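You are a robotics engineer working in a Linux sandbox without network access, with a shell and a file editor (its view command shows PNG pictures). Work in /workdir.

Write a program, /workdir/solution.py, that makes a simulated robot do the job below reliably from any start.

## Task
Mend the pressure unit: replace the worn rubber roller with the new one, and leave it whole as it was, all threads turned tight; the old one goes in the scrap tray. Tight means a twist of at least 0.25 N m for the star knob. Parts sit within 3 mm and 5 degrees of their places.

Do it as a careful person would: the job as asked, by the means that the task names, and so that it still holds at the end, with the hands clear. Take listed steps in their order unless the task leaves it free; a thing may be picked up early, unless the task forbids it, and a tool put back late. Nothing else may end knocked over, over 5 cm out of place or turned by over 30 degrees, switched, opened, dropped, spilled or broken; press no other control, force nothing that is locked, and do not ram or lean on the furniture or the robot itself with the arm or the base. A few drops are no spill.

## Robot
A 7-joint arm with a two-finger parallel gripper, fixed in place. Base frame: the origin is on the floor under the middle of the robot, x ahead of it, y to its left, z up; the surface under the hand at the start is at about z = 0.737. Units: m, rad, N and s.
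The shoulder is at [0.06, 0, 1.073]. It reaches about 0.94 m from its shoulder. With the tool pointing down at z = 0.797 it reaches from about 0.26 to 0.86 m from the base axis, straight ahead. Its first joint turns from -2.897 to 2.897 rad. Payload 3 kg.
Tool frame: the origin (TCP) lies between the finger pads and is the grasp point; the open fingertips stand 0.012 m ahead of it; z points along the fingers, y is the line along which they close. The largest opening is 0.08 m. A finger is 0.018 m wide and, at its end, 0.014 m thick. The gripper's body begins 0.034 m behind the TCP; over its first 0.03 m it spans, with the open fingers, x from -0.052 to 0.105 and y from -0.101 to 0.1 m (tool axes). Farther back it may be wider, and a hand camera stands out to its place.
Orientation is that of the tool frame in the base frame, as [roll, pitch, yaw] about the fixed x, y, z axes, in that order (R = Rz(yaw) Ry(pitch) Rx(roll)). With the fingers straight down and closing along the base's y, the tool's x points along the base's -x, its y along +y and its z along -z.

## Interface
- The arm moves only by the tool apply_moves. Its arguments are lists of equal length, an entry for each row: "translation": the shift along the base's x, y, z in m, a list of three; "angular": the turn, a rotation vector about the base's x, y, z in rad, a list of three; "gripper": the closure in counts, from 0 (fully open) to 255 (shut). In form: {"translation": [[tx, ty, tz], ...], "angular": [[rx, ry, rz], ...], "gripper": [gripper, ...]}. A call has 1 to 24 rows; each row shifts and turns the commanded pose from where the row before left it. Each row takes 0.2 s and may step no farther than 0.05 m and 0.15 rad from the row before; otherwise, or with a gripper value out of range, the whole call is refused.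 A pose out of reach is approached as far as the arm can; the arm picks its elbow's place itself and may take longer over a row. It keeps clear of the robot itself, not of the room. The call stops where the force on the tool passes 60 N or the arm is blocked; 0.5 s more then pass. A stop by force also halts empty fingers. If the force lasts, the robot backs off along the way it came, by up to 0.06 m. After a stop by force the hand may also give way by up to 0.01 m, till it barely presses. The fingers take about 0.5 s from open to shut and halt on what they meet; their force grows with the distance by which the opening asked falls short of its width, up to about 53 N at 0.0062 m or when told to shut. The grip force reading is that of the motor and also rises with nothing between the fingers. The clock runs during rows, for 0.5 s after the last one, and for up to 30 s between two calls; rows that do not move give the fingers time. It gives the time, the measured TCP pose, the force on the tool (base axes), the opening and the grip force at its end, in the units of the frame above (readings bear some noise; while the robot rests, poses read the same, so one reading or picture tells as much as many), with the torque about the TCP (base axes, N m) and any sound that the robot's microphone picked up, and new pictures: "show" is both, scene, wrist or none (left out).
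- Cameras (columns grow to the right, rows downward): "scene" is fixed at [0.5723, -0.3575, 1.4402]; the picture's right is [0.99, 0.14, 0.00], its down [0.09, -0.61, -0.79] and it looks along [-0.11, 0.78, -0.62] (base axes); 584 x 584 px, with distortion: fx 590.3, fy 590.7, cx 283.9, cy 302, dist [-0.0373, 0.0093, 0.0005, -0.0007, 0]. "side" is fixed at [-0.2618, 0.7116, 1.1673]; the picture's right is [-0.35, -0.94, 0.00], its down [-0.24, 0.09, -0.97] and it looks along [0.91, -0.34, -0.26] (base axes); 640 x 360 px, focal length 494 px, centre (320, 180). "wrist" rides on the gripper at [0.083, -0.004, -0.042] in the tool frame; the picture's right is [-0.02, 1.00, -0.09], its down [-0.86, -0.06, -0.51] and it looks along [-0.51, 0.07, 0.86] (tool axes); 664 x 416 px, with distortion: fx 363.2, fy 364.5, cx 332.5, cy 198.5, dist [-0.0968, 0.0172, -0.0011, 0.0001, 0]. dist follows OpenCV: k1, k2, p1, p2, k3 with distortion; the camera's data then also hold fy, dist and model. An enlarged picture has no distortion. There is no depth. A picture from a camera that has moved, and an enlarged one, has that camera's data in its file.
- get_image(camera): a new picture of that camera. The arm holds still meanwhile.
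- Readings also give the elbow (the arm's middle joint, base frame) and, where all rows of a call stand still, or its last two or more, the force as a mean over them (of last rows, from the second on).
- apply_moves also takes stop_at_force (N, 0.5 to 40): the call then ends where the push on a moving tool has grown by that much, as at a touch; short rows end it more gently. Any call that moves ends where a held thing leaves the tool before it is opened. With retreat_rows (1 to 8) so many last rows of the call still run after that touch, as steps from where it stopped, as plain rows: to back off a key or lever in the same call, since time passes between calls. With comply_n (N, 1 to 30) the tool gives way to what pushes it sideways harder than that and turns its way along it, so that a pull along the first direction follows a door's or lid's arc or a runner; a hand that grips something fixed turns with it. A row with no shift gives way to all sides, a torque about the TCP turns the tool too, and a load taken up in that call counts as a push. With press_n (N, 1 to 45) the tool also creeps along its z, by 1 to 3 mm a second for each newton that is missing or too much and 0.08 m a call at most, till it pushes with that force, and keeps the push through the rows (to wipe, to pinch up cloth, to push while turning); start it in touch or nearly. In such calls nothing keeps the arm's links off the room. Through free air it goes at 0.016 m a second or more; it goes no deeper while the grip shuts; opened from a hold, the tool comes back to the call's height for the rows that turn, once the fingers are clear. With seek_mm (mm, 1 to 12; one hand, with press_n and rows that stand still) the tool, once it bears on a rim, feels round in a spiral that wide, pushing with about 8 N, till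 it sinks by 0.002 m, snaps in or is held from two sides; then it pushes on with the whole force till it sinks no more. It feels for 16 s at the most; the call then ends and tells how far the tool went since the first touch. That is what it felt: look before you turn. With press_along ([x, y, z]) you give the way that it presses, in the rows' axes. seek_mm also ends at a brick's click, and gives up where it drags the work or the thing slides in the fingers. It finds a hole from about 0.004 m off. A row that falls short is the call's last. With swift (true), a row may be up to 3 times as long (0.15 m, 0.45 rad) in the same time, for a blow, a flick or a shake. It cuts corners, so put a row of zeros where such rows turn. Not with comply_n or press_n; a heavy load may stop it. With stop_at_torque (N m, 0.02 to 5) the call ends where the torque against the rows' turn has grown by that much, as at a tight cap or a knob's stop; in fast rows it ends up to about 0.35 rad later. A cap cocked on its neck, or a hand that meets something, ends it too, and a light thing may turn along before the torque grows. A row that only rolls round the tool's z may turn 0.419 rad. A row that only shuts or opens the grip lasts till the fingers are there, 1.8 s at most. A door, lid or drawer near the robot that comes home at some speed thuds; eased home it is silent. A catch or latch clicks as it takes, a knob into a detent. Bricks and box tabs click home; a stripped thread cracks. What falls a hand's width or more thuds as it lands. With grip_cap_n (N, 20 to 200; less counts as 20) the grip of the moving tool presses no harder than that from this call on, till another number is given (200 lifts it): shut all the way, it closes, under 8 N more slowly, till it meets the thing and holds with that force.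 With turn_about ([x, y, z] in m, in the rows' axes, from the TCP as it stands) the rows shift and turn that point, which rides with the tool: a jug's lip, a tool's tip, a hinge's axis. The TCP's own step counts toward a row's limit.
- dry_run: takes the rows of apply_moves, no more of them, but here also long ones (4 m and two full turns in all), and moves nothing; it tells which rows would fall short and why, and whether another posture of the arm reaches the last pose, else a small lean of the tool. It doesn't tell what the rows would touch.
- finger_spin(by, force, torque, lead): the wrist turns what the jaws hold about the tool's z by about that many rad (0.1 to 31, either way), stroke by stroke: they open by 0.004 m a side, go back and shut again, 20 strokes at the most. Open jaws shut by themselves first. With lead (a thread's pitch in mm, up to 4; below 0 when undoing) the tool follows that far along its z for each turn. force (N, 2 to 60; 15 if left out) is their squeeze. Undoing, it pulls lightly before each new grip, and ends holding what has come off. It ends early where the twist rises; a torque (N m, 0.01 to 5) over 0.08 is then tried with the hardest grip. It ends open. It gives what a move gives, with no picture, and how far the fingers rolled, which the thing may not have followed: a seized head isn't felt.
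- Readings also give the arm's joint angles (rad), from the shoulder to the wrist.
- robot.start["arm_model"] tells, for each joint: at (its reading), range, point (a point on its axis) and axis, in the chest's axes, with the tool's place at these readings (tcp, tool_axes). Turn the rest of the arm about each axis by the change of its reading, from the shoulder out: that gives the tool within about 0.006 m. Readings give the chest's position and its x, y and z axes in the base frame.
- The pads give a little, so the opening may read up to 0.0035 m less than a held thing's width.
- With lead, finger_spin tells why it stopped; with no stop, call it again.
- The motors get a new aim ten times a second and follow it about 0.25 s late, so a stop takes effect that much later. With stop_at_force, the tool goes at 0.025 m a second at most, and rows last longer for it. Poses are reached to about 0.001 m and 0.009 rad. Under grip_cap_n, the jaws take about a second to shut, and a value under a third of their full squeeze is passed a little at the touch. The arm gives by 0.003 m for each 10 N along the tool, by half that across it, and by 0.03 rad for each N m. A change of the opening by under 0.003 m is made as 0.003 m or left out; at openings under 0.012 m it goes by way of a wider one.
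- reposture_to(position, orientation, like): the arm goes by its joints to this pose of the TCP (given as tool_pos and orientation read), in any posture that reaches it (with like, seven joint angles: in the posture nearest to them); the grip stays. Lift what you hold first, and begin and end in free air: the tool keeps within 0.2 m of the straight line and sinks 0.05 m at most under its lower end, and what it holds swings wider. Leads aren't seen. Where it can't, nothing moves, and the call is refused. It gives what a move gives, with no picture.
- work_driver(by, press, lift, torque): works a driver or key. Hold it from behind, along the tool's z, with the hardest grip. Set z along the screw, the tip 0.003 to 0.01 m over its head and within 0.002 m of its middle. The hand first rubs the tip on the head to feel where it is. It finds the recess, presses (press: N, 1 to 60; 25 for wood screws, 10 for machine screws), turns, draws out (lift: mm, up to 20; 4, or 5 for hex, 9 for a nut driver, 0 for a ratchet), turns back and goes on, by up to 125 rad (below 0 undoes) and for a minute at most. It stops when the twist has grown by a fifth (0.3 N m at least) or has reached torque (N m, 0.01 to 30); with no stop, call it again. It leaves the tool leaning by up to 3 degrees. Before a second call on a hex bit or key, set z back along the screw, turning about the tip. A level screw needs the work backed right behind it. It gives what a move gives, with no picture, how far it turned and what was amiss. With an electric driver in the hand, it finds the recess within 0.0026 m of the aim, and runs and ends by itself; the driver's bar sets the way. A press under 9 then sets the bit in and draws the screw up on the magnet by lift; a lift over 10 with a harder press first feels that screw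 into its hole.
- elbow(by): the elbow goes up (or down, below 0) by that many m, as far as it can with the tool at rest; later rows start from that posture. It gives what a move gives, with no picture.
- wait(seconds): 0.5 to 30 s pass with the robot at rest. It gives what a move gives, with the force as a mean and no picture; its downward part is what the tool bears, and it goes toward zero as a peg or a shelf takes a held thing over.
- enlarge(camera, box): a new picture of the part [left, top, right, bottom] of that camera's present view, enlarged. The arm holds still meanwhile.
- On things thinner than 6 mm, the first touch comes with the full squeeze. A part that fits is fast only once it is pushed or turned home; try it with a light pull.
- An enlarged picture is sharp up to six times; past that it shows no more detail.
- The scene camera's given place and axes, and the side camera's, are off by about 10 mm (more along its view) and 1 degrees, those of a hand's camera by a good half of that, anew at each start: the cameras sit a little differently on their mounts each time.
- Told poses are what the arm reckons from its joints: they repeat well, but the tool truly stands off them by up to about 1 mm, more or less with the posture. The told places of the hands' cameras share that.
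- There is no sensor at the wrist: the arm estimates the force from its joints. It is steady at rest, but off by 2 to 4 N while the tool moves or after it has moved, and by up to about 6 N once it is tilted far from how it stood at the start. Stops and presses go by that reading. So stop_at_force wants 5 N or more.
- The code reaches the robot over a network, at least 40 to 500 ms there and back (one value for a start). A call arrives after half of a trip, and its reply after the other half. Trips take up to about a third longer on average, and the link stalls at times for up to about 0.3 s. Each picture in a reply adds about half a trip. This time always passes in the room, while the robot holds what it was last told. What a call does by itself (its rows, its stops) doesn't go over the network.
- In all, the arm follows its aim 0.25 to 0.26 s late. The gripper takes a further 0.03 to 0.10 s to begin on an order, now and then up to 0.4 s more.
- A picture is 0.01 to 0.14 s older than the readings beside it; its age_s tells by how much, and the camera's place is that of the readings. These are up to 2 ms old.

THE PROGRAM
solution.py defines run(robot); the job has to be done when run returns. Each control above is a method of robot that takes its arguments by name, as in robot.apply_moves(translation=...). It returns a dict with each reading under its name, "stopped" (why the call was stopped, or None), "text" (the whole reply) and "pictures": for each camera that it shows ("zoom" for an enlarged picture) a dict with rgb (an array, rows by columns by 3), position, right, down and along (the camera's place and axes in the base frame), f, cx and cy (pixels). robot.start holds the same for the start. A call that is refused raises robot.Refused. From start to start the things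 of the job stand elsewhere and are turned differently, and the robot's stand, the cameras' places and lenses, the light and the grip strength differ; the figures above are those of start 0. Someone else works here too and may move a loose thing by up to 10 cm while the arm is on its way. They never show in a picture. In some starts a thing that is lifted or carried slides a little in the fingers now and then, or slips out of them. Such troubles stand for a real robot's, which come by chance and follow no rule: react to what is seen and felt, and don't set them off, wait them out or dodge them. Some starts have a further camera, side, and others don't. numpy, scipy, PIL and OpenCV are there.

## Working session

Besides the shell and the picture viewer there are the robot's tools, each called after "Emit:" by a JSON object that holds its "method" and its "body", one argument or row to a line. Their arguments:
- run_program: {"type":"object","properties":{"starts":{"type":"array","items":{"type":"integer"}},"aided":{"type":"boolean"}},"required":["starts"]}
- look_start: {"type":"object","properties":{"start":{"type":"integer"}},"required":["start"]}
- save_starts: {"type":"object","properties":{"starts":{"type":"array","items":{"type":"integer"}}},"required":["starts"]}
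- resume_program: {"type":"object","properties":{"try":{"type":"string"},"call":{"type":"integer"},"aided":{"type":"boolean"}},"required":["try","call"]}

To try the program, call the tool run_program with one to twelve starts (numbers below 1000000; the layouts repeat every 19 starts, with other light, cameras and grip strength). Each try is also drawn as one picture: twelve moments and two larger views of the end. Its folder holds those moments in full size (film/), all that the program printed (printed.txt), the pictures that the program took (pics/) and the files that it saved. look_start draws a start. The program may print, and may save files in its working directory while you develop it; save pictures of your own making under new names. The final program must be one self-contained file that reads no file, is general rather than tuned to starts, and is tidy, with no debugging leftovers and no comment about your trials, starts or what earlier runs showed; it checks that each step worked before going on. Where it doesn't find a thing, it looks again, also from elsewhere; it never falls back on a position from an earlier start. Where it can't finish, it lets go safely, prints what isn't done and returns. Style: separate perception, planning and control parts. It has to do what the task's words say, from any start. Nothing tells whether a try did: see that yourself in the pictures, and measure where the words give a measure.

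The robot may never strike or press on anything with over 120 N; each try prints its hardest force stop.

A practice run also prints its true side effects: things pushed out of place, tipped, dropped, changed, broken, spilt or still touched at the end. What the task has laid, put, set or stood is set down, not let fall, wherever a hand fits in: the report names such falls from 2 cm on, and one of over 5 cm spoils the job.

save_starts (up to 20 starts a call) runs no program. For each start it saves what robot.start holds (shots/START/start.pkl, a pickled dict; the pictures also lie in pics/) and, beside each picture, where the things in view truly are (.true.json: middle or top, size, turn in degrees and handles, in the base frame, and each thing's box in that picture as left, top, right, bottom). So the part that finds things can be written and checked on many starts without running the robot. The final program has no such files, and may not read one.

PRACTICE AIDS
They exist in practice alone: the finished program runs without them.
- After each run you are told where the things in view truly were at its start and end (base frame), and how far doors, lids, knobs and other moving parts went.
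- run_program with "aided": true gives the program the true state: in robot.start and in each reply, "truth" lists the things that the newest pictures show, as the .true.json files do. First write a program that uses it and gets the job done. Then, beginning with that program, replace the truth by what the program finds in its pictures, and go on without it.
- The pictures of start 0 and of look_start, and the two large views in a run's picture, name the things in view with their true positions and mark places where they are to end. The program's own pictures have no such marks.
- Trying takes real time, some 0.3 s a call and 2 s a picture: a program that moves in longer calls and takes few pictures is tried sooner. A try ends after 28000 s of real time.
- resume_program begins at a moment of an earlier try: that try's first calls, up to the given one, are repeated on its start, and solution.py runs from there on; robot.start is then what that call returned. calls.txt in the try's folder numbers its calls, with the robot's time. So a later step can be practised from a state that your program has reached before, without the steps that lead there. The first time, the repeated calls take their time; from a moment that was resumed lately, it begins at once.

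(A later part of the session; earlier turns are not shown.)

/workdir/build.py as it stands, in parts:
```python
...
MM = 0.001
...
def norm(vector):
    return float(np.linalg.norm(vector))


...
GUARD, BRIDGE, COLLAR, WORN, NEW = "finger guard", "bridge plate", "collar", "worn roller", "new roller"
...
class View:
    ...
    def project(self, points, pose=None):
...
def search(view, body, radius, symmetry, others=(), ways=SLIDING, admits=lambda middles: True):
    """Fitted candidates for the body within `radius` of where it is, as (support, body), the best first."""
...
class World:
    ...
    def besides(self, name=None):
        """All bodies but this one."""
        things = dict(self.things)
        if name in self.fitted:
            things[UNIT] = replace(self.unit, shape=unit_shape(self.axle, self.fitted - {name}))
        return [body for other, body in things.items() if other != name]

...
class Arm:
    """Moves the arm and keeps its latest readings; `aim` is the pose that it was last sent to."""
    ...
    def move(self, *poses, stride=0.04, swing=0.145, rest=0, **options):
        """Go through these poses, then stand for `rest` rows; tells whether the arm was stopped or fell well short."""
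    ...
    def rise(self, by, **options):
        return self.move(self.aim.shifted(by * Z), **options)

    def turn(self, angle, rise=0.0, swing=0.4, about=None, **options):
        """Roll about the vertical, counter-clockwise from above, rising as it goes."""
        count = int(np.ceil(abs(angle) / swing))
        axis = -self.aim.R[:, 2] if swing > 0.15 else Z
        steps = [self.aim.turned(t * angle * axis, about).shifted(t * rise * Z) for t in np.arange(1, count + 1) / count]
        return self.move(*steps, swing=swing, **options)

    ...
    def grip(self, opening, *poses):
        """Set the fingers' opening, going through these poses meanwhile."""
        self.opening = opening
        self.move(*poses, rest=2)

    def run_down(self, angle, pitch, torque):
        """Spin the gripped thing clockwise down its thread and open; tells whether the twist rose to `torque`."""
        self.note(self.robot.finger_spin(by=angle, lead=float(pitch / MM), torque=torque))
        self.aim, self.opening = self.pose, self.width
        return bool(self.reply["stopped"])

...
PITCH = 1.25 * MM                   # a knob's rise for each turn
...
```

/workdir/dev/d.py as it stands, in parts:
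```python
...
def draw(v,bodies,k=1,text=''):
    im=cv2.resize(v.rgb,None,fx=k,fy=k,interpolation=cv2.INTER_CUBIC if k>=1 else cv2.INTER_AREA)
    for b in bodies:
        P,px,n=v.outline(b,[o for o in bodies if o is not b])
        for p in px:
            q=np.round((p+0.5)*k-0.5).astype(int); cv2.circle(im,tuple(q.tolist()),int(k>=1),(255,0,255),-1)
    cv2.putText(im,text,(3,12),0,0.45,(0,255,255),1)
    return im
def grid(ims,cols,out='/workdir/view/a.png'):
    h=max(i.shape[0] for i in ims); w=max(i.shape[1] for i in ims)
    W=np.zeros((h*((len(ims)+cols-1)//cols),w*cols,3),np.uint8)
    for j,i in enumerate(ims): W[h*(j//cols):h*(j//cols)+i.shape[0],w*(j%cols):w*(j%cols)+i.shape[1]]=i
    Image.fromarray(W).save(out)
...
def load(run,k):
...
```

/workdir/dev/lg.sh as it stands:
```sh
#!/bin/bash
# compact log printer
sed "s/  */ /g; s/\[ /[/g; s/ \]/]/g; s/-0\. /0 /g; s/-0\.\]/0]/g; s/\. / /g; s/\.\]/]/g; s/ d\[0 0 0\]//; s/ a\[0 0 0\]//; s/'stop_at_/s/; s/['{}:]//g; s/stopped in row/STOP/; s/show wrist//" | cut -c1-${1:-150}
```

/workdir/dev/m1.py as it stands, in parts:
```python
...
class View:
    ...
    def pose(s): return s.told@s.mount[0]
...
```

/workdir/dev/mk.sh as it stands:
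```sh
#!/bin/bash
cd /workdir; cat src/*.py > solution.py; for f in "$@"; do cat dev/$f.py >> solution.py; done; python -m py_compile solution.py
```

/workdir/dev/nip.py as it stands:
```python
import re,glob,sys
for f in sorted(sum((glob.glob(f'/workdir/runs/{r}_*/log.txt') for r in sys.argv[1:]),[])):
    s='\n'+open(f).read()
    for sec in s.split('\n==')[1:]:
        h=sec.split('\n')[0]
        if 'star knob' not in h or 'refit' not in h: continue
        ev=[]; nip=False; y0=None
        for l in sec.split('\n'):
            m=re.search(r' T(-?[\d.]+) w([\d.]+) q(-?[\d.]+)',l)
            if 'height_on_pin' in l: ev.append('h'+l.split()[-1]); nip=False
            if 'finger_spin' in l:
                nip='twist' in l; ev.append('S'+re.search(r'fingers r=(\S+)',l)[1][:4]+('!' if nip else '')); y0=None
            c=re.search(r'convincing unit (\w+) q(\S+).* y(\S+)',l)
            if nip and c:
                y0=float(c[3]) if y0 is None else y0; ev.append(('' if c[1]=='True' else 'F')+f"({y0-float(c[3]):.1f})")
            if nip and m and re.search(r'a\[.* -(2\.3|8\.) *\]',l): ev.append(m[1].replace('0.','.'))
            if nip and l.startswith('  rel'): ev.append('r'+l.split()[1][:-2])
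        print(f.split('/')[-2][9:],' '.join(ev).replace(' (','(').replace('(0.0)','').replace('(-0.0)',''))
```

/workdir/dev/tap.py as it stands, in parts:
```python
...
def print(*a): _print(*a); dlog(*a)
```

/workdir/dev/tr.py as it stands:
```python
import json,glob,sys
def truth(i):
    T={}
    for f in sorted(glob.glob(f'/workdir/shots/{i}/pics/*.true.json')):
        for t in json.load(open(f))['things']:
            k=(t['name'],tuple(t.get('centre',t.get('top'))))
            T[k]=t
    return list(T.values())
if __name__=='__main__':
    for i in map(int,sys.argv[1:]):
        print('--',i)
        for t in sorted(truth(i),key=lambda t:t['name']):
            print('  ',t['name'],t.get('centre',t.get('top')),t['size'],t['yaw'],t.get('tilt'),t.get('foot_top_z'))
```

```bash
cd /workdir && python dev/nip.py 042 | sed 's/h[-0-9.]* S12.5 //g' | cut -c1-200 | grep -E "^40[89]"; for s in 409 408; do awk '/twist at the wrist/{n=18} n>0{print; n--}' runs/042_start$s/log.txt | grep -v "^  v" | dev/lg.sh 130; done
```

```text
408 h1.65 S11.7! .62 .42(0.2) .46(0.1) .56(0.2)(0.1) h-0.54
408 h1.63 S11.9! .68 .4 .82 .13(1.9) .12(4.1)(3.8) h-0.56
409 h0.96 S8.37! -.1 -.14(0.7) -.03(1.3) -.08(2.1) .64(3.2)(3.5) h-0.46
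409 h1.07 S8.39! .54 .67(0.6) .19(0.9) .03(1.5) .64(3.2)(3.2) h-0.8
 #329 t768 n0 d[0] a[0] g0 by 12.566370614359172, lead 1.15636489272811, torque 0.18 -> p[169.5 738.2 830.9] y-63.9 F[0.9 0.5 -1] 
 #330 t769 n2 g255 -> p[169.5 738.2 831] y-63.9 F[0.8 -1.1 -0.3] T0.09 w33.6 q-0.41 e-5
 #331 t770 n1 d[0 0 -6] g255 -> p[169.6 738.6 831] y-64.0 F[0 -0.9 7.7] T-0.2 w33.6 q-0.41 e-5
 #332 t771 n1 g255  -> p[169.3 738.8 830.8] y-64.0 F[0.9 -2.8 10.7] T0.06 w33.6 q-0.41 e-5
 * convincing unit True q0.79 c1.00 [256.6 718 729.8] y-13.37 t0.0 s0.925
 #333 t772 n3 a[0 0 -8] g255 -> p[169.8 739.8 830.8] y-71.2 F[2.6 0.5 5.7] T-0.1 w33.6 q-0.30 e-5
 #334 t773 n1 a[0 0 -2.3] g255 -> p[169.8 739.6 830.8] y-73.7 F[-0.2 2 6.5] T-0.14 w33.6 q-0.26 e-5
 #335 t774 n1 g255  -> p[169.8 739.1 830.8] y-73.9 F[2.3 2.6 6.7] T-0.11 w33.6 q-0.26 e-5
 * convincing unit True q0.77 c1.00 [256.7 717.4 730] y-14.02 t0.0 s0.925
 #336 t775 n1 a[0 0 -2.3] g255 -> p[169.8 739.2 830.8] y-75.8 F[-0.1 2.7 6.3] T-0.03 w33.6 q-0.23 e-5
 #337 t776 n1 g255  -> p[169.9 739 830.8] y-76.3 F[-1.8 1.4 6.7] T-0.3 w33.6 q-0.22 e-5
 * convincing unit True q0.78 c1.00 [256.5 716.5 729.8] y-14.69 t0.0 s0.925
 #338 t777 n1 a[0 0 -2.3] g255 -> p[170 739.9 830.7] y-78.1 F[-0.5 0.1 8.2] T-0.08 w33.6 q-0.19 e-5
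 #339 t778 n1 g255  -> p[169.6 739.8 830.7] y-78.5 F[4.1 2.2 7.6] T0.25 w33.6 q-0.18 e-5
 #394 t991 n0 d[0] a[0] g0 by 12.566370614359172, lead 1.15636489272811, torque 0.18 -> p[343.9 690.5 831.8] y-78.5 F[-0.7 1.3 -0.
 #395 t993 n2 g255 -> p[344 690.4 831.7] y-78.4 F[0.6 0.1 1.9] T0.35 w33.4 q-0.43 e-5
 #396 t994 n1 d[0 0 -6] g255 -> p[345 691.3 831.7] y-78.4 F[-2.8 -3.5 12] T0.4 w33.4 q-0.43 e-5
 #397 t995 n1 g255  -> p[345.2 691.5 831.7] y-78.4 F[-2.3 0.1 8.2] T-0.14 w33.4 q-0.43 e-5
 * convincing unit True q0.76 c1.00 [257.3 715.3 730.6] y-15.90 t0.0 s0.925
 #398 t996 n3 a[0 0 -8] g255 -> p[344.9 691.1 831.6] y-86.0 F[0.3 -4.8 10.6] T0.54 w33.3 q-0.30 e-5
 #399 t997 n1 a[0 0 -2.3] g255 -> p[344.6 691.6 831.6] y-88.2 F[4.1 -3.3 11.1] T0.67 w33.4 q-0.27 e-4
 #400 t998 n1 g255  -> p[344.6 691.7 831.5] y-88.6 F[0.9 -3.5 11.7] T0.57 w33.4 q-0.26 e-4
 * convincing unit True q0.73 c1.00 [256.8 716.7 730.3] y-16.53 t0.0 s0.925
 #401 t999 n1 a[0 0 -2.3] g255 -> p[344.3 691.9 831.5] y-90.2 F[-2.3 -2 8.2] T0.19 w33.4 q-0.24 e-4
 #402 t1000 n1 g255  -> p[344.4 692 831.4] y-90.7 F[1.6 -2.7 10.1] T0.69 w33.4 q-0.23 e-4
 * convincing unit True q0.71 c1.00 [257 717.9 730.1] y-16.81 t0.0 s0.925
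 #403 t1001 n1 a[0 0 -2.3] g255 -> p[344.2 692 831.4] y-92.6 F[-1.9 -0.7 8.1] T0.03 w33.4 q-0.20 e-4
 #404 t1002 n1 g255  -> p[344.3 692.2 831.3] y-93.0 F[-0.4 -1.4 9.4] T0.55 w33.4 q-0.19 e-4
 #351 t816 n0 d[0] a[0] g0 by 12.566370614359172, lead 1.2199223871407021, torque 0.18 -> p[535.1 511.7 850.4] y-122.6 F[0.9 0.2 3
 #352 t818 n2 g255 -> p[535.2 511.7 850.4] y-122.6 F[-1.2 0.8 3] T0.14 w35.7 q-0.05 e-4
 #353 t819 n1 d[0 0 -6] g255 -> p[535.6 512 850.3] y-122.6 F[-1.5 -2.3 12.7] T-0.14 w35.7 q-0.05 e-4
 #354 t820 n1 g255  -> p[536 511.9 850.4] y-122.6 F[-0.8 -3.1 13.3] T0.39 w35.7 q-0.05 e-4
 * convincing unit True q0.59 c1.00 [603.3 443.3 742] y-45.68 t0.0 s0.976
 #355 t821 n3 a[0 0 -8] g255 -> p[536.3 512.7 850.3] y-129.9 F[2.4 -3.2 11.8] T0.62 w35.7 q0.07 e-3
 #356 t822 n1 a[0 0 -2.3] g255 -> p[536.4 512.7 850.2] y-132.1 F[3.7 0.1 10.3] T0.42 w35.7 q0.10 e-3
 #357 t823 n1 g255  -> p[536.3 512.7 850.2] y-132.6 F[4.5 -0.3 10.1] T0.53 w36.0 q0.11 e-3
 * convincing unit True q0.65 c1.00 [603.4 443.5 742.1] y-45.88 t0.0 s0.976
 #358 t824 n1 a[0 0 -2.3] g255 -> p[536.2 512.6 850.1] y-134.2 F[2.3 -2.1 10.8] T0.46 w36.0 q0.13 e-3
 #359 t825 n1 g255  -> p[536.3 512.7 850] y-134.7 F[2.1 -1.4 10.5] T0.56 w36.0 q0.14 e-3
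 * convincing unit True q0.69 c1.00 [603.1 443.4 742.2] y-45.82 t0.0 s0.976
 #360 t826 n1 a[0 0 -2.3] g255 -> p[536.3 512.7 849.9] y-136.4 F[5.4 -0.6 10.3] T0.56 w36.0 q0.17 e-3
 #361 t827 n1 g255  -> p[536.3 512.6 849.9] y-136.9 F[4 0.6 9.6] T0.12 w36.0 q0.17 e-3
 #415 t1044 n0 d[0] a[0] g0 by 12.566370614359172, lead 1.2199223871407021, torque 0.18 -> p[671.4 376.1 849.9] y-149.3 F[2.9 -1.8
 #416 t1046 n2 g255 -> p[671.4 376.1 849.8] y-149.2 F[3.2 -2.2 2.1] T0.43 w36.0 q0.08 e-2
 #417 t1047 n1 d[0 0 -6] g255 -> p[671.7 376.3 849.8] y-149.2 F[0.7 -4.9 11.1] T0.32 w36.0 q0.08 e-2
 #418 t1048 n1 g255  -> p[671.9 376.5 849.7] y-149.2 F[0.5 -3.1 10.6] T-0.22 w36.0 q0.08 e-2
 * convincing unit True q0.75 c1.00 [603.8 443.5 743.6] y-45.25 t0.0 s0.976
 #419 t1049 n3 a[0 0 -8] g255 -> p[671.9 376.5 849.7] y-156.4 F[0.3 -4.1 10.4] T0.68 w36.0 q0.20 e-2
 #420 t1050 n1 a[0 0 -2.3] g255 -> p[672 376.6 849.3] y-158.4 F[3.2 -2.8 10.6] T0.4 w36.0 q0.23 e-1
 #421 t1051 n1 g255  -> p[672 376.6 849.3] y-158.9 F[2.2 -3.6 11.1] T0.65 w35.7 q0.24 e-1
 * convincing unit True q0.75 c1.00 [603.9 443.9 743.4] y-45.24 t0.0 s0.976
 #422 t1052 n1 a[0 0 -2.3] g255 -> p[672 376.6 849.2] y-160.4 F[1 -3.8 10.6] T0.82 w35.7 q0.26 e-1
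 #423 t1053 n1 g255  -> p[672 376.6 849.2] y-161.0 F[1.4 -2.9 9.6] T0.28 w35.7 q0.27 e-1
 * convincing unit True q0.76 c1.00 [603.9 443.7 742.6] y-45.22 t0.0 s0.976
 #424 t1054 n1 a[0 0 -2.3] g255 -> p[672.3 377 849.2] y-163.5 F[1.3 -1.8 10] T0.13 w35.7 q0.31 e-1
 #425 t1055 n1 g255  -> p[672.3 376.9 849.1] y-163.7 F[1.5 -1.6 9.5] T0.01 w35.7 q0.31 e-1
```

```bash
cd /workdir && cat dev/sv.py; grep -n -E "Trying|seek_fallen|^  v|convincing collar" runs/042_start401/log.txt | sed -n 18,60p | dev/lg.sh 130
```

```text
from d import *
# sv.py run cols scale ks...
ims=[]
for k in sys.argv[4:]:
    run,k=k.split(':') if ':' in k else (sys.argv[1],k)
    raw=k.endswith('r'); v=load(run,int(k.rstrip('r')))
    ims.append(draw(v,[] if raw else list(v.world.things.values())+([v.held] if v.held else []),float(sys.argv[3]),f'{run} v{k}'))
grid(ims,int(sys.argv[2]))
231 v17 
239Trying again, as the collar slipped out of the fingers.
244 v18 
247 v19 
248 * convincing collar True q0.72 c1.00 [233.1 670.4 789] y11.21 t0.8 s0.951
249 * convincing collar False q0.72 c1.00 [233.1 670.4 789] y10.69 t0.7 s0.951
250 * convincing collar False q0.34 c1.00 [227.6 650.2 817.4] y173.77 t87.6 s0.951
251 * convincing collar False q0.31 c1.00 [194.2 665 817.9] y-0.99 t93.6 s0.951
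252 * convincing collar False q0.25 c1.00 [220.7 651 825.4] y175.15 t93.6 s0.951
253 * seek_fallen collar True [233.2 670.4 795.6] [233.1 670.4 789] y11.21 t0.8 s0.951 TRUE []
256 v20 
257 * convincing collar True q0.94 c1.00 [233 670.4 788.7] y11.20 t0.8 s0.951
263Trying again, as the collar slipped out of the fingers.
268 v21 
271 v22 
272 * seek_fallen collar False [108.8 647 831.5] [108.8 647 824.9] y65.06 t0.3 s0.951 TRUE []
275 v23 
276 * convincing collar False q0.20 c1.00 [81.1 641.2 742.5] y11.32 t11.6 s0.951
277 * convincing collar False q0.00 c1.00 [238 729.8 864] y10.27 t5.9 s0.951
278 * convincing collar False q0.35 c1.00 [79.9 646.5 754.3] y-99.14 t76.3 s0.951
279 * convincing collar False q0.28 c1.00 [78.8 644.5 748.8] y-92.12 t80.3 s0.951
280 * convincing collar False q0.39 c1.00 [67.1 648.9 758.1] y81.95 t104.7 s0.951
281 * convincing collar False q0.29 c1.00 [66.3 645.8 752.6] y86.73 t100.7 s0.951
282 * convincing collar False q0.12 c1.00 [188.1 640.5 760.9] y-79.30 t90.3 s0.951
283 * convincing collar False q0.12 c1.00 [175.1 638 760.8] y100.78 t89.6 s0.951
284 * convincing collar False q0.03 c1.00 [181.2 676.8 809.8] y-79.73 t89.6 s0.951
285 * convincing collar False q0.15 c1.00 [175.1 709.6 855.8] y-79.34 t89.5 s0.951
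286 * convincing collar False q0.04 c1.00 [168.5 713.9 862.7] y109.34 t86.4 s0.951
287 * seek_fallen collar False [108.8 647 831.5] [108.8 647 824.9] y65.06 t0.3 s0.951 TRUE []
291 v24 
292 * convincing collar False q0.31 c1.00 [82 643.6 757.3] y11.17 t9.9 s0.951
293 * convincing collar False q0.27 c1.00 [235.9 663 824.3] y11.77 t4.6 s0.951
294 * convincing collar False q0.25 c1.00 [208.4 652.3 802.1] y11.32 t8.8 s0.951
295 * convincing collar False q0.25 c1.00 [209.6 652.8 801.2] y11.15 t12.5 s0.951
296 * convincing collar False q0.12 c1.00 [170.6 639.3 831.5] y11.71 t9.8 s0.951
297 * convincing collar False q0.35 c1.00 [87.8 631.2 759.5] y-156.93 t87.7 s0.951
298 * convincing collar False q0.36 c1.00 [82.9 643.6 760.2] y23.13 t92.3 s0.951
299 * convincing collar False q0.22 c1.00 [169.3 645.1 798.2] y-157.23 t88.4 s0.951
300 * convincing collar False q0.35 c1.00 [152.5 638.4 816.6] y-159.42 t89.0 s0.951
301 * convincing collar False q0.22 c1.00 [164.3 657.3 798.2] y22.77 t91.1 s0.951
302 * convincing collar False q0.34 c1.00 [150.1 650.7 815] y22.95 t90.8 s0.951
303 * convincing collar False q0.13 c1.00 [149.2 642.6 846.5] y-153.49 t88.1 s0.951
304 * convincing collar False q0.10 c1.00 [186.2 658.6 816.1] y-147.19 t96.7 s0.951
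```

```bash
cd /workdir/dev && python - <<'E'
from d import *
ims=[]
for k in (21,22,23,24):
    v=load('042_start401',k); c=v.project(np.array([.1,.647,.747])).astype(int)
    for B in ([],list(v.world.besides(COLLAR))):
        im=draw(v,B,3)[max(c[1]-55,0)*3:(c[1]+55)*3,(c[0]-55)*3:(c[0]+55)*3]; ims.append(im)
grid(ims[::2]+ims[1::2],4)
E
```

```text
(no output)
```

View /workdir/view/a.png

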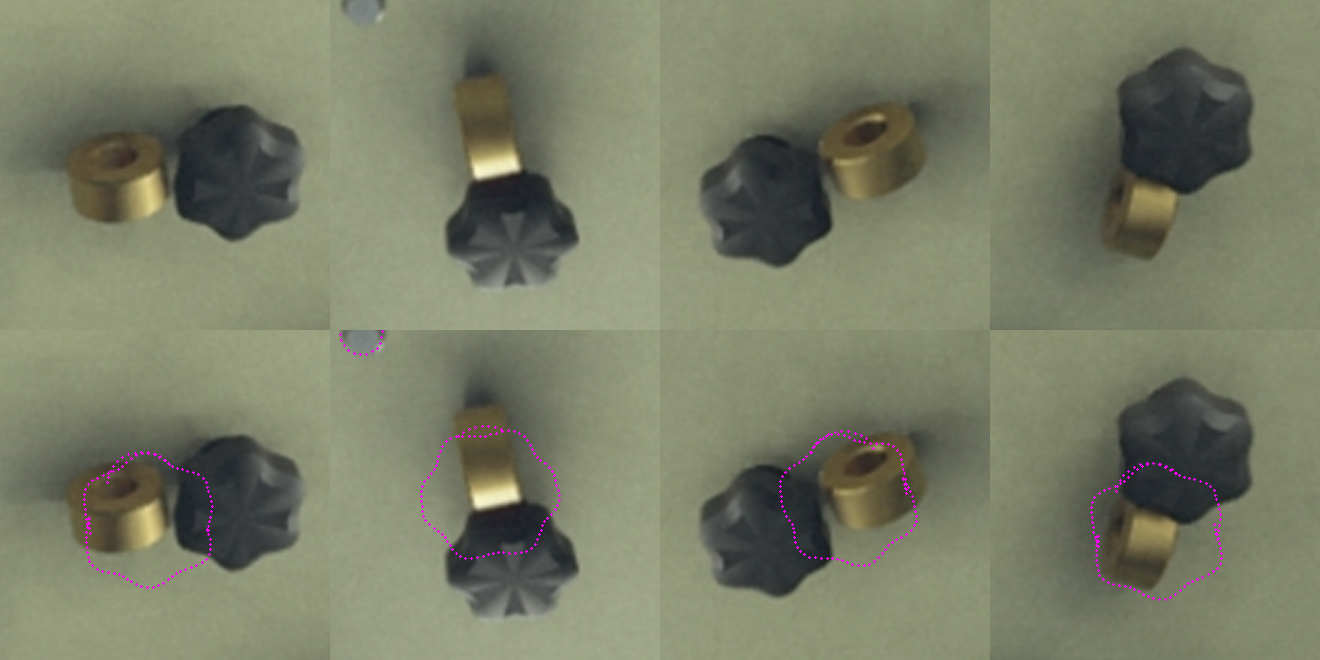

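```bash
cd /workdir && grep -n "^==" runs/042_start409/log.txt | tail -3 && grep -n "twist at the wrist" runs/042_start40[47]/log.txt | cut -c1-50 && cat > dev/x2.py <<'E'
def _run(robot):
    a=Arm(robot); _S['job']=None; del _S['job']
    def rel():
        a.move(rest=1,show='both'); T=a.reply['truth']; T=T.get('things',[]) if isinstance(T,dict) else T
        b=[t['yaw'] for t in T if 'base' in t['name']] or [t['yaw'] for t in T if 'guard' in t['name']]; K=[t for t in T if 'knob' in t['name'] and norm(a.pose.p-t['centre'])<0.05]
        return f"rel {K and b and K[0]['yaw']-b[0]} unit {b} z{a.pose.p[2]*1000:.1f} F{a.reply['ft_force'][2]} T{a.torque} w{a.width*1000:.1f}"
    a.grip(0); print(rel())
    a.rise(-12*MM); print(rel())
    a.turn(-0.14,swing=0.05); print(a.torque,rel())
    for k in range(12):
        a.turn(-0.04,swing=0.05); print(a.torque,rel())
    print([t for t in a.reply['truth'] if 'knob' in t['name']])
E
dev/mk.sh tap x2
```

```text
401:== refit first star knob call 285 t 568
495:== refit second star knob call 345 t 786
594:== scrap worn roller call 410 t 1009
runs/042_start404/log.txt:486:  #352 t765 n0 d[0] 
runs/042_start404/log.txt:576:  #410 t975 n0 d[0] 
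runs/042_start407/log.txt:496:  #358 t835 n0 d[0] 
runs/042_start407/log.txt:587:  #419 t1049 n0 d[0]
```

Emit:
{"method": "resume_program", "body": {
  "try": "042_start409",
  "call": 329,
  "aided": true
}}

```text
start 409: the program ran to its end; ended at 798 s after 30 calls; force stops 0; side effects: pu knob1 is still touched; picture: runs/043_start409/film.png
truly, at the start (base frame, m): new roller middle [0.462, 0.602, 0.748], turned -124.0 degrees; steel roller middle [0.269, 0.714, 0.773], turned -14.0 degrees; steel roller middle [0.312, 0.703, 0.773], turned -14.0 degrees; bridge plate middle [0.262, 0.715, 0.803], turned -14.0 degrees; finger guard middle [0.262, 0.715, 0.803], turned -14.0 degrees; star knob middle [0.174, 0.737, 0.825], turned -14.0 degrees; star knob middle [0.35, 0.694, 0.827], turned -160.0 degrees; worn rubber roller middle [0.215, 0.727, 0.766], turned -14.0 degrees; scrap top [0.587, 0.674, 0.735], turned -24.0 degrees
truly, at the end (base frame, m): new roller middle [0.208, 0.721, 0.766], turned 161.0 degrees; steel roller middle [0.258, 0.694, 0.773], turned -28.0 degrees; steel roller middle [0.297, 0.673, 0.773], turned -28.0 degrees; bridge plate middle [0.251, 0.698, 0.803], turned -28.0 degrees; finger guard middle [0.251, 0.698, 0.803], turned -28.0 degrees; star knob middle [0.171, 0.741, 0.825], turned -142.0 degrees; star knob middle [0.498, 0.513, 0.744], turned 41.0 degrees; worn rubber roller middle [0.591, 0.677, 0.752], turned 35.0 degrees; scrap top [0.588, 0.674, 0.735], turned -24.0 degrees; roller base middle [0.251, 0.698, 0.777], turned -28.0 degrees; roller leaflet middle [0.402, 0.94, 0.864], turned -7.0 degrees; scrap tray middle [0.588, 0.674, 0.745], turned -24.0 degrees
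rel -94.0 unit [-13.0] z830.9 F-0.5 T-0.13 w33.6
rel -94.0 unit [-14.0] z830.7 F17.8 T-0.2 w33.6
0.55 rel -101.0 unit [-14.0] z830.7 F16.0 T-0.2 w33.6
-0.3 rel -103.0 unit [-15.0] z830.7 F17.9 T0.55 w33.6
-0.06 rel -105.0 unit [-15.0] z830.6 F16.5 T0.29 w33.6
-0.21 rel -107.0 unit [-15.0] z830.5 F19.0 T0.38 w33.6
0.7 rel -109.0 unit [-15.0] z830.4 F18.1 T0.47 w33.6
0.62 rel -110.0 unit [-16.0] z830.5 F15.7 T-0.5 w33.6
0.48 rel -112.0 unit [-17.0] z830.4 F16.1 T0.2 w33.6
0.34 rel -113.0 unit [-18.0] z830.4 F16.7 T-0.34 w33.6
0.41 rel -113.0 unit [-20.0] z830.3 F12.8 T0.17 w33.6
0.12 rel -113.0 unit [-23.0] z830.3 F17.0 T0.16 w33.6
0.14 rel -113.0 unit [-24.0] z830.3 F12.1 T0.25 w33.6
0.63 rel -114.0 unit [-26.0] z830.3 F13.8 T0.43 w33.6
0.16 rel -114.0 unit [-28.0] z830.2 F15.2 T-0.4 w33.6
[{'name': 'star knob', 'centre': [0.171, 0.741, 0.825], 'size': [0.035, 0.035, 0.027], 'yaw': -142.0, 'tilt': 0, 'foot_top_z': [0.811, 0.838]}, {'name': 'star knob', 'centre': [0.498, 0.513, 0.744], 'size': [0.035, 0.035, 0.027], 'yaw': 41.0, 'tilt': 0, 'foot_top_z': [0.731, 0.758]}]
cpu 0 calls 30 pics 0
```

```bash
cd /workdir && cat > dev/x3.py <<'E'
def _run(robot):
    a=Arm(robot)
    def rel():
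        a.move(rest=1,show='both'); T=a.reply['truth']; T=T.get('things',[]) if isinstance(T,dict) else T
        b=[t['yaw'] for t in T if 'base' in t['name']] or [t['yaw'] for t in T if 'guard' in t['name']]; K=[t for t in T if 'knob' in t['name'] and norm(a.pose.p-t['centre'])<0.05]
        return f"rel {K and b and K[0]['yaw']-b[0]} unit {b} T{a.torque}"
    a.opening=a.width; print(rel())
    for q in (0.18,0.25,0.25,0.3,0.35,0.4,0.45,0.55):
        s=a.run_down(0.4,PITCH,q); print(q,[v for k,v in a.reply.items() if k.startswith('fingers')],str(a.reply['stopped'])[:40],rel())
E
dev/mk.sh tap x3
```

```text
(no output)
```

Emit:
{"method": "resume_program", "body": {
  "try": "042_start404",
  "call": 352,
  "aided": true
}}

```text
start 404: the program ran to its end; ended at 875 s after 17 calls; force stops 0; side effects: the hand isn't clear of pu bridge; picture: runs/044_start404/film.png
truly, at the start (base frame, m): new roller middle [0.386, 0.622, 0.749], turned -45.0 degrees; steel roller middle [0.184, 0.614, 0.774], turned 3.0 degrees; steel roller middle [0.23, 0.617, 0.774], turned 3.0 degrees; bridge plate middle [0.176, 0.614, 0.806], turned 3.0 degrees; finger guard middle [0.176, 0.614, 0.806], turned 3.0 degrees; star knob middle [0.082, 0.609, 0.829], turned -161.0 degrees; star knob middle [0.27, 0.619, 0.828], turned 3.0 degrees; worn rubber roller middle [0.126, 0.611, 0.767], turned 3.0 degrees; scrap top [0.531, 0.594, 0.735], turned -11.0 degrees
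truly, at the end (base frame, m): new roller middle [0.127, 0.611, 0.767], turned -75.0 degrees; steel roller middle [0.184, 0.615, 0.774], turned 3.0 degrees; steel roller middle [0.23, 0.618, 0.774], turned 3.0 degrees; bridge plate middle [0.177, 0.614, 0.806], turned 3.0 degrees; finger guard middle [0.176, 0.614, 0.806], turned 3.0 degrees; star knob middle [0.083, 0.609, 0.828], turned 68.0 degrees; star knob middle [0.283, 0.501, 0.745], turned -140.0 degrees; worn rubber roller middle [0.536, 0.608, 0.754], turned 48.0 degrees; scrap top [0.531, 0.595, 0.735], turned -11.0 degrees; roller base middle [0.176, 0.614, 0.779], turned 3.0 degrees; roller leaflet middle [0.289, 0.93, 0.864], turned 11.0 degrees
rel 77.0 unit [3.0] T-0.03
0.18 [0.0] the twist at the wrist rose to the torqu rel 76.0 unit [3.0] T0.04
0.25 [0.017] the twist at the wrist rose to the torqu rel 76.0 unit [3.0] T-0.02
0.25 [0.017] the twist at the wrist rose to the torqu rel 74.0 unit [3.0] T-0.07
0.3 [0.017] the twist at the wrist rose to the torqu rel 68.0 unit [3.0] T-0.01
0.35 [0.017] the twist at the wrist rose to the torqu rel 67.0 unit [3.0] T0.03
0.4 [0.017] the twist at the wrist rose to the torqu rel 65.0 unit [3.0] T-0.01
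0.45 [0.017] the twist at the wrist rose to the torqu rel 65.0 unit [3.0] T0.01
0.55 [0.017] the twist at the wrist rose to the torqu rel 65.0 unit [3.0] T0.1
cpu 0 calls 17 pics 0
```

Emit:
{"method": "resume_program", "body": {
  "try": "042_start409",
  "call": 329,
  "aided": true
}}

```text
start 409: the program ran to its end; ended at 885 s after 17 calls; force stops 0; side effects: the hand isn't clear of pu guard; picture: runs/045_start409/film.png
truly, at the start (base frame, m): new roller middle [0.462, 0.602, 0.748], turned -124.0 degrees; steel roller middle [0.269, 0.714, 0.773], turned -14.0 degrees; steel roller middle [0.312, 0.703, 0.773], turned -14.0 degrees; bridge plate middle [0.262, 0.715, 0.803], turned -14.0 degrees; finger guard middle [0.262, 0.715, 0.803], turned -14.0 degrees; star knob middle [0.174, 0.737, 0.825], turned -14.0 degrees; star knob middle [0.35, 0.694, 0.827], turned -160.0 degrees; worn rubber roller middle [0.215, 0.727, 0.766], turned -14.0 degrees; scrap top [0.587, 0.674, 0.735], turned -24.0 degrees
truly, at the end (base frame, m): new roller middle [0.206, 0.716, 0.766], turned 158.0 degrees; steel roller middle [0.254, 0.687, 0.773], turned -32.0 degrees; steel roller middle [0.292, 0.664, 0.773], turned -32.0 degrees; bridge plate middle [0.248, 0.691, 0.803], turned -32.0 degrees; finger guard middle [0.248, 0.691, 0.803], turned -31.0 degrees; star knob middle [0.17, 0.739, 0.825], turned -140.0 degrees; star knob middle [0.498, 0.513, 0.744], turned 41.0 degrees; worn rubber roller middle [0.591, 0.677, 0.752], turned 35.0 degrees; scrap top [0.588, 0.674, 0.735], turned -24.0 degrees; roller base middle [0.248, 0.691, 0.777], turned -32.0 degrees; roller leaflet middle [0.402, 0.94, 0.864], turned -7.0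 degrees; scrap tray middle [0.588, 0.674, 0.745], turned -24.0 degrees
rel -95.0 unit [-13.0] T0.05
0.18 [0.0] the twist at the wrist rose to the torqu rel -95.0 unit [-13.0] T0.12
0.25 [0.0] the twist at the wrist rose to the torqu rel -96.0 unit [-13.0] T0.0
0.25 [0.0] the twist at the wrist rose to the torqu rel -98.0 unit [-13.0] T-0.12
0.3 [0.0] the twist at the wrist rose to the torqu rel -99.0 unit [-13.0] T0.02
0.35 [0.017] the twist at the wrist rose to the torqu rel -99.0 unit [-13.0] T-0.02
0.4 [0.017] the twist at the wrist rose to the torqu rel -101.0 unit [-14.0] T0.06
0.45 [0.017] the twist at the wrist rose to the torqu rel -104.0 unit [-14.0] T0.01
0.55 [0.401] None rel -108.0 unit [-32.0] T0.05
cpu 0 calls 17 pics 0
```

```bash
cd /workdir && python - <<'E'
import glob,re,collections,numpy as np
free=collections.defaultdict(list); mv=collections.defaultdict(list); rs=collections.defaultdict(list)
for f in sorted(glob.glob('runs/03[019]_*/log.txt')+glob.glob('runs/042_*/log.txt')):
    k=None; prev=None
    for l in open(f):
        m=re.search(r'a\[\s*(\S+)\s+(\S+)\s+(\S+?)\s*\] g(\d+).* T(\S+) w(\S+)',l)
        if not m: continue
        a,g,T=float(m[3]),int(m[4]),float(m[5])
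        if abs(a+8.0)<.06 and g==255: k=0; mv[k].append(T); rs[-1].append(prev)
        elif k is not None and abs(a+2.3)<.06: k+=1; mv[k].append(T)
        elif k is not None and abs(a)<.01 and 'show' in l: rs[k].append(T)
        else:
            k=None
            if g<200 and 1<abs(a)<12: free[np.sign(a)].append(T)
        prev=T
for n,d in (('free',free),('move',mv),('rest',rs)):
    print(n,' | '.join(f"{k}: {np.mean(v):.2f}±{np.std(v):.2f} n{len(v)}" for k,v in sorted(d.items()) if len(v)>5))
E
```

```text
free -1.0: -0.04±0.12 n13 | 1.0: 0.01±0.11 n35
move 0: 0.30±0.23 n62 | 1: 0.38±0.25 n62 | 2: 0.41±0.26 n59 | 3: 0.41±0.29 n55 | 4: 0.46±0.24 n30 | 5: 0.37±0.22 n17 | 6: 0.45±0.28 n12 | 7: 0.42±0.28 n11
rest -1: 0.03±0.20 n62 | 1: 0.25±0.28 n62 | 2: 0.24±0.32 n59 | 3: 0.20±0.32 n55 | 4: 0.24±0.36 n30 | 5: 0.17±0.27 n17 | 6: 0.20±0.33 n12 | 7: 0.24±0.37 n11
```

```bash
cd /workdir && sed -i 's/for k in range(12):/for k in range(16):/; s/print(a.torque,rel())/print(a.torque,a.reply["stopped"] or "",[x for x in a.reply["text"].split("\\n") if "sound" in x or "heard" in x or "crack" in x] or "",rel())/; $d' dev/x2.py && dev/mk.sh tap x2
```

```text
(no output)
```

Emit:
{"method": "resume_program", "body": {
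  "try": "042_start407",
  "call": 358,
  "aided": true
}}

```text
start 407: the program ran to its end; ended at 879 s after 38 calls; force stops 0; side effects: pu knob1 is still touched; picture: runs/046_start407/film.png
truly, at the start (base frame, m): new roller middle [0.414, 0.423, 0.751], turned 93.0 degrees; steel roller middle [0.175, 0.543, 0.776], turned -3.0 degrees; steel roller middle [0.221, 0.541, 0.776], turned -3.0 degrees; bridge plate middle [0.168, 0.544, 0.807], turned -3.0 degrees; finger guard middle [0.168, 0.544, 0.807], turned -3.0 degrees; star knob middle [0.075, 0.548, 0.829], turned 114.0 degrees; star knob middle [0.26, 0.539, 0.829], turned -3.0 degrees; worn rubber roller middle [0.119, 0.546, 0.769], turned -3.0 degrees; scrap top [0.521, 0.495, 0.737], turned -7.0 degrees; scrap tray middle [0.521, 0.495, 0.749], turned -7.0 degrees; roller base middle [0.168, 0.544, 0.78], turned -3.0 degrees
truly, at the end (base frame, m): new roller middle [0.118, 0.547, 0.769], turned 48.0 degrees; steel roller middle [0.175, 0.544, 0.776], turned -3.0 degrees; steel roller middle [0.221, 0.542, 0.776], turned -3.0 degrees; bridge plate middle [0.168, 0.544, 0.807], turned -3.0 degrees; finger guard middle [0.167, 0.545, 0.807], turned -3.0 degrees; star knob middle [0.075, 0.549, 0.829], turned 23.0 degrees; star knob middle [0.348, 0.514, 0.747], turned 19.0 degrees; worn rubber roller middle [0.523, 0.487, 0.755], turned 38.0 degrees; scrap top [0.522, 0.495, 0.737], turned -7.0 degrees; roller base middle [0.168, 0.544, 0.78], turned -3.0 degrees; roller leaflet middle [0.22, 0.755, 0.866], turned -9.0 degrees
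rel 55.0 unit [-3.0] z838.4 F0.4 T0.46 w34.7
rel 55.0 unit [-3.0] z838.4 F28.1 T0.06 w34.7
0.74   rel 48.0 unit [-3.0] z838.3 F29.1 T0.55 w34.7
0.85   rel 46.0 unit [-3.0] z838.2 F29.0 T0.89 w34.7
0.53   rel 44.0 unit [-3.0] z838.1 F28.9 T0.45 w34.7
0.71   rel 43.0 unit [-3.0] z838.0 F27.9 T0.65 w34.7
0.69   rel 43.0 unit [-3.0] z837.6 F25.4 T0.55 w34.7
0.85   rel 42.0 unit [-3.0] z837.5 F26.3 T0.69 w34.7
1.0   rel 40.0 unit [-3.0] z837.4 F24.0 T0.68 w34.7
1.02   rel 39.0 unit [-3.0] z837.3 F24.8 T0.69 w34.7
1.32   rel 37.0 unit [-3.0] z837.2 F24.9 T0.93 w34.7
1.05   rel 36.0 unit [-3.0] z837.1 F26.6 T0.82 w34.4
0.84   rel 34.0 unit [-3.0] z836.9 F24.0 T0.79 w34.4
1.11   rel 33.0 unit [-3.0] z836.8 F23.8 T0.77 w34.7
0.97   rel 31.0 unit [-3.0] z836.5 F19.3 T0.67 w34.7
1.09   rel 30.0 unit [-3.0] z836.3 F20.7 T0.81 w34.7
1.17   rel 28.0 unit [-3.0] z836.1 F21.8 T0.89 w34.4
1.23   rel 27.0 unit [-3.0] z835.6 F24.5 T0.91 w34.4
1.03   rel 27.0 unit [-3.0] z835.4 F21.8 T0.7 w34.4
cpu 1 calls 38 pics 0
```

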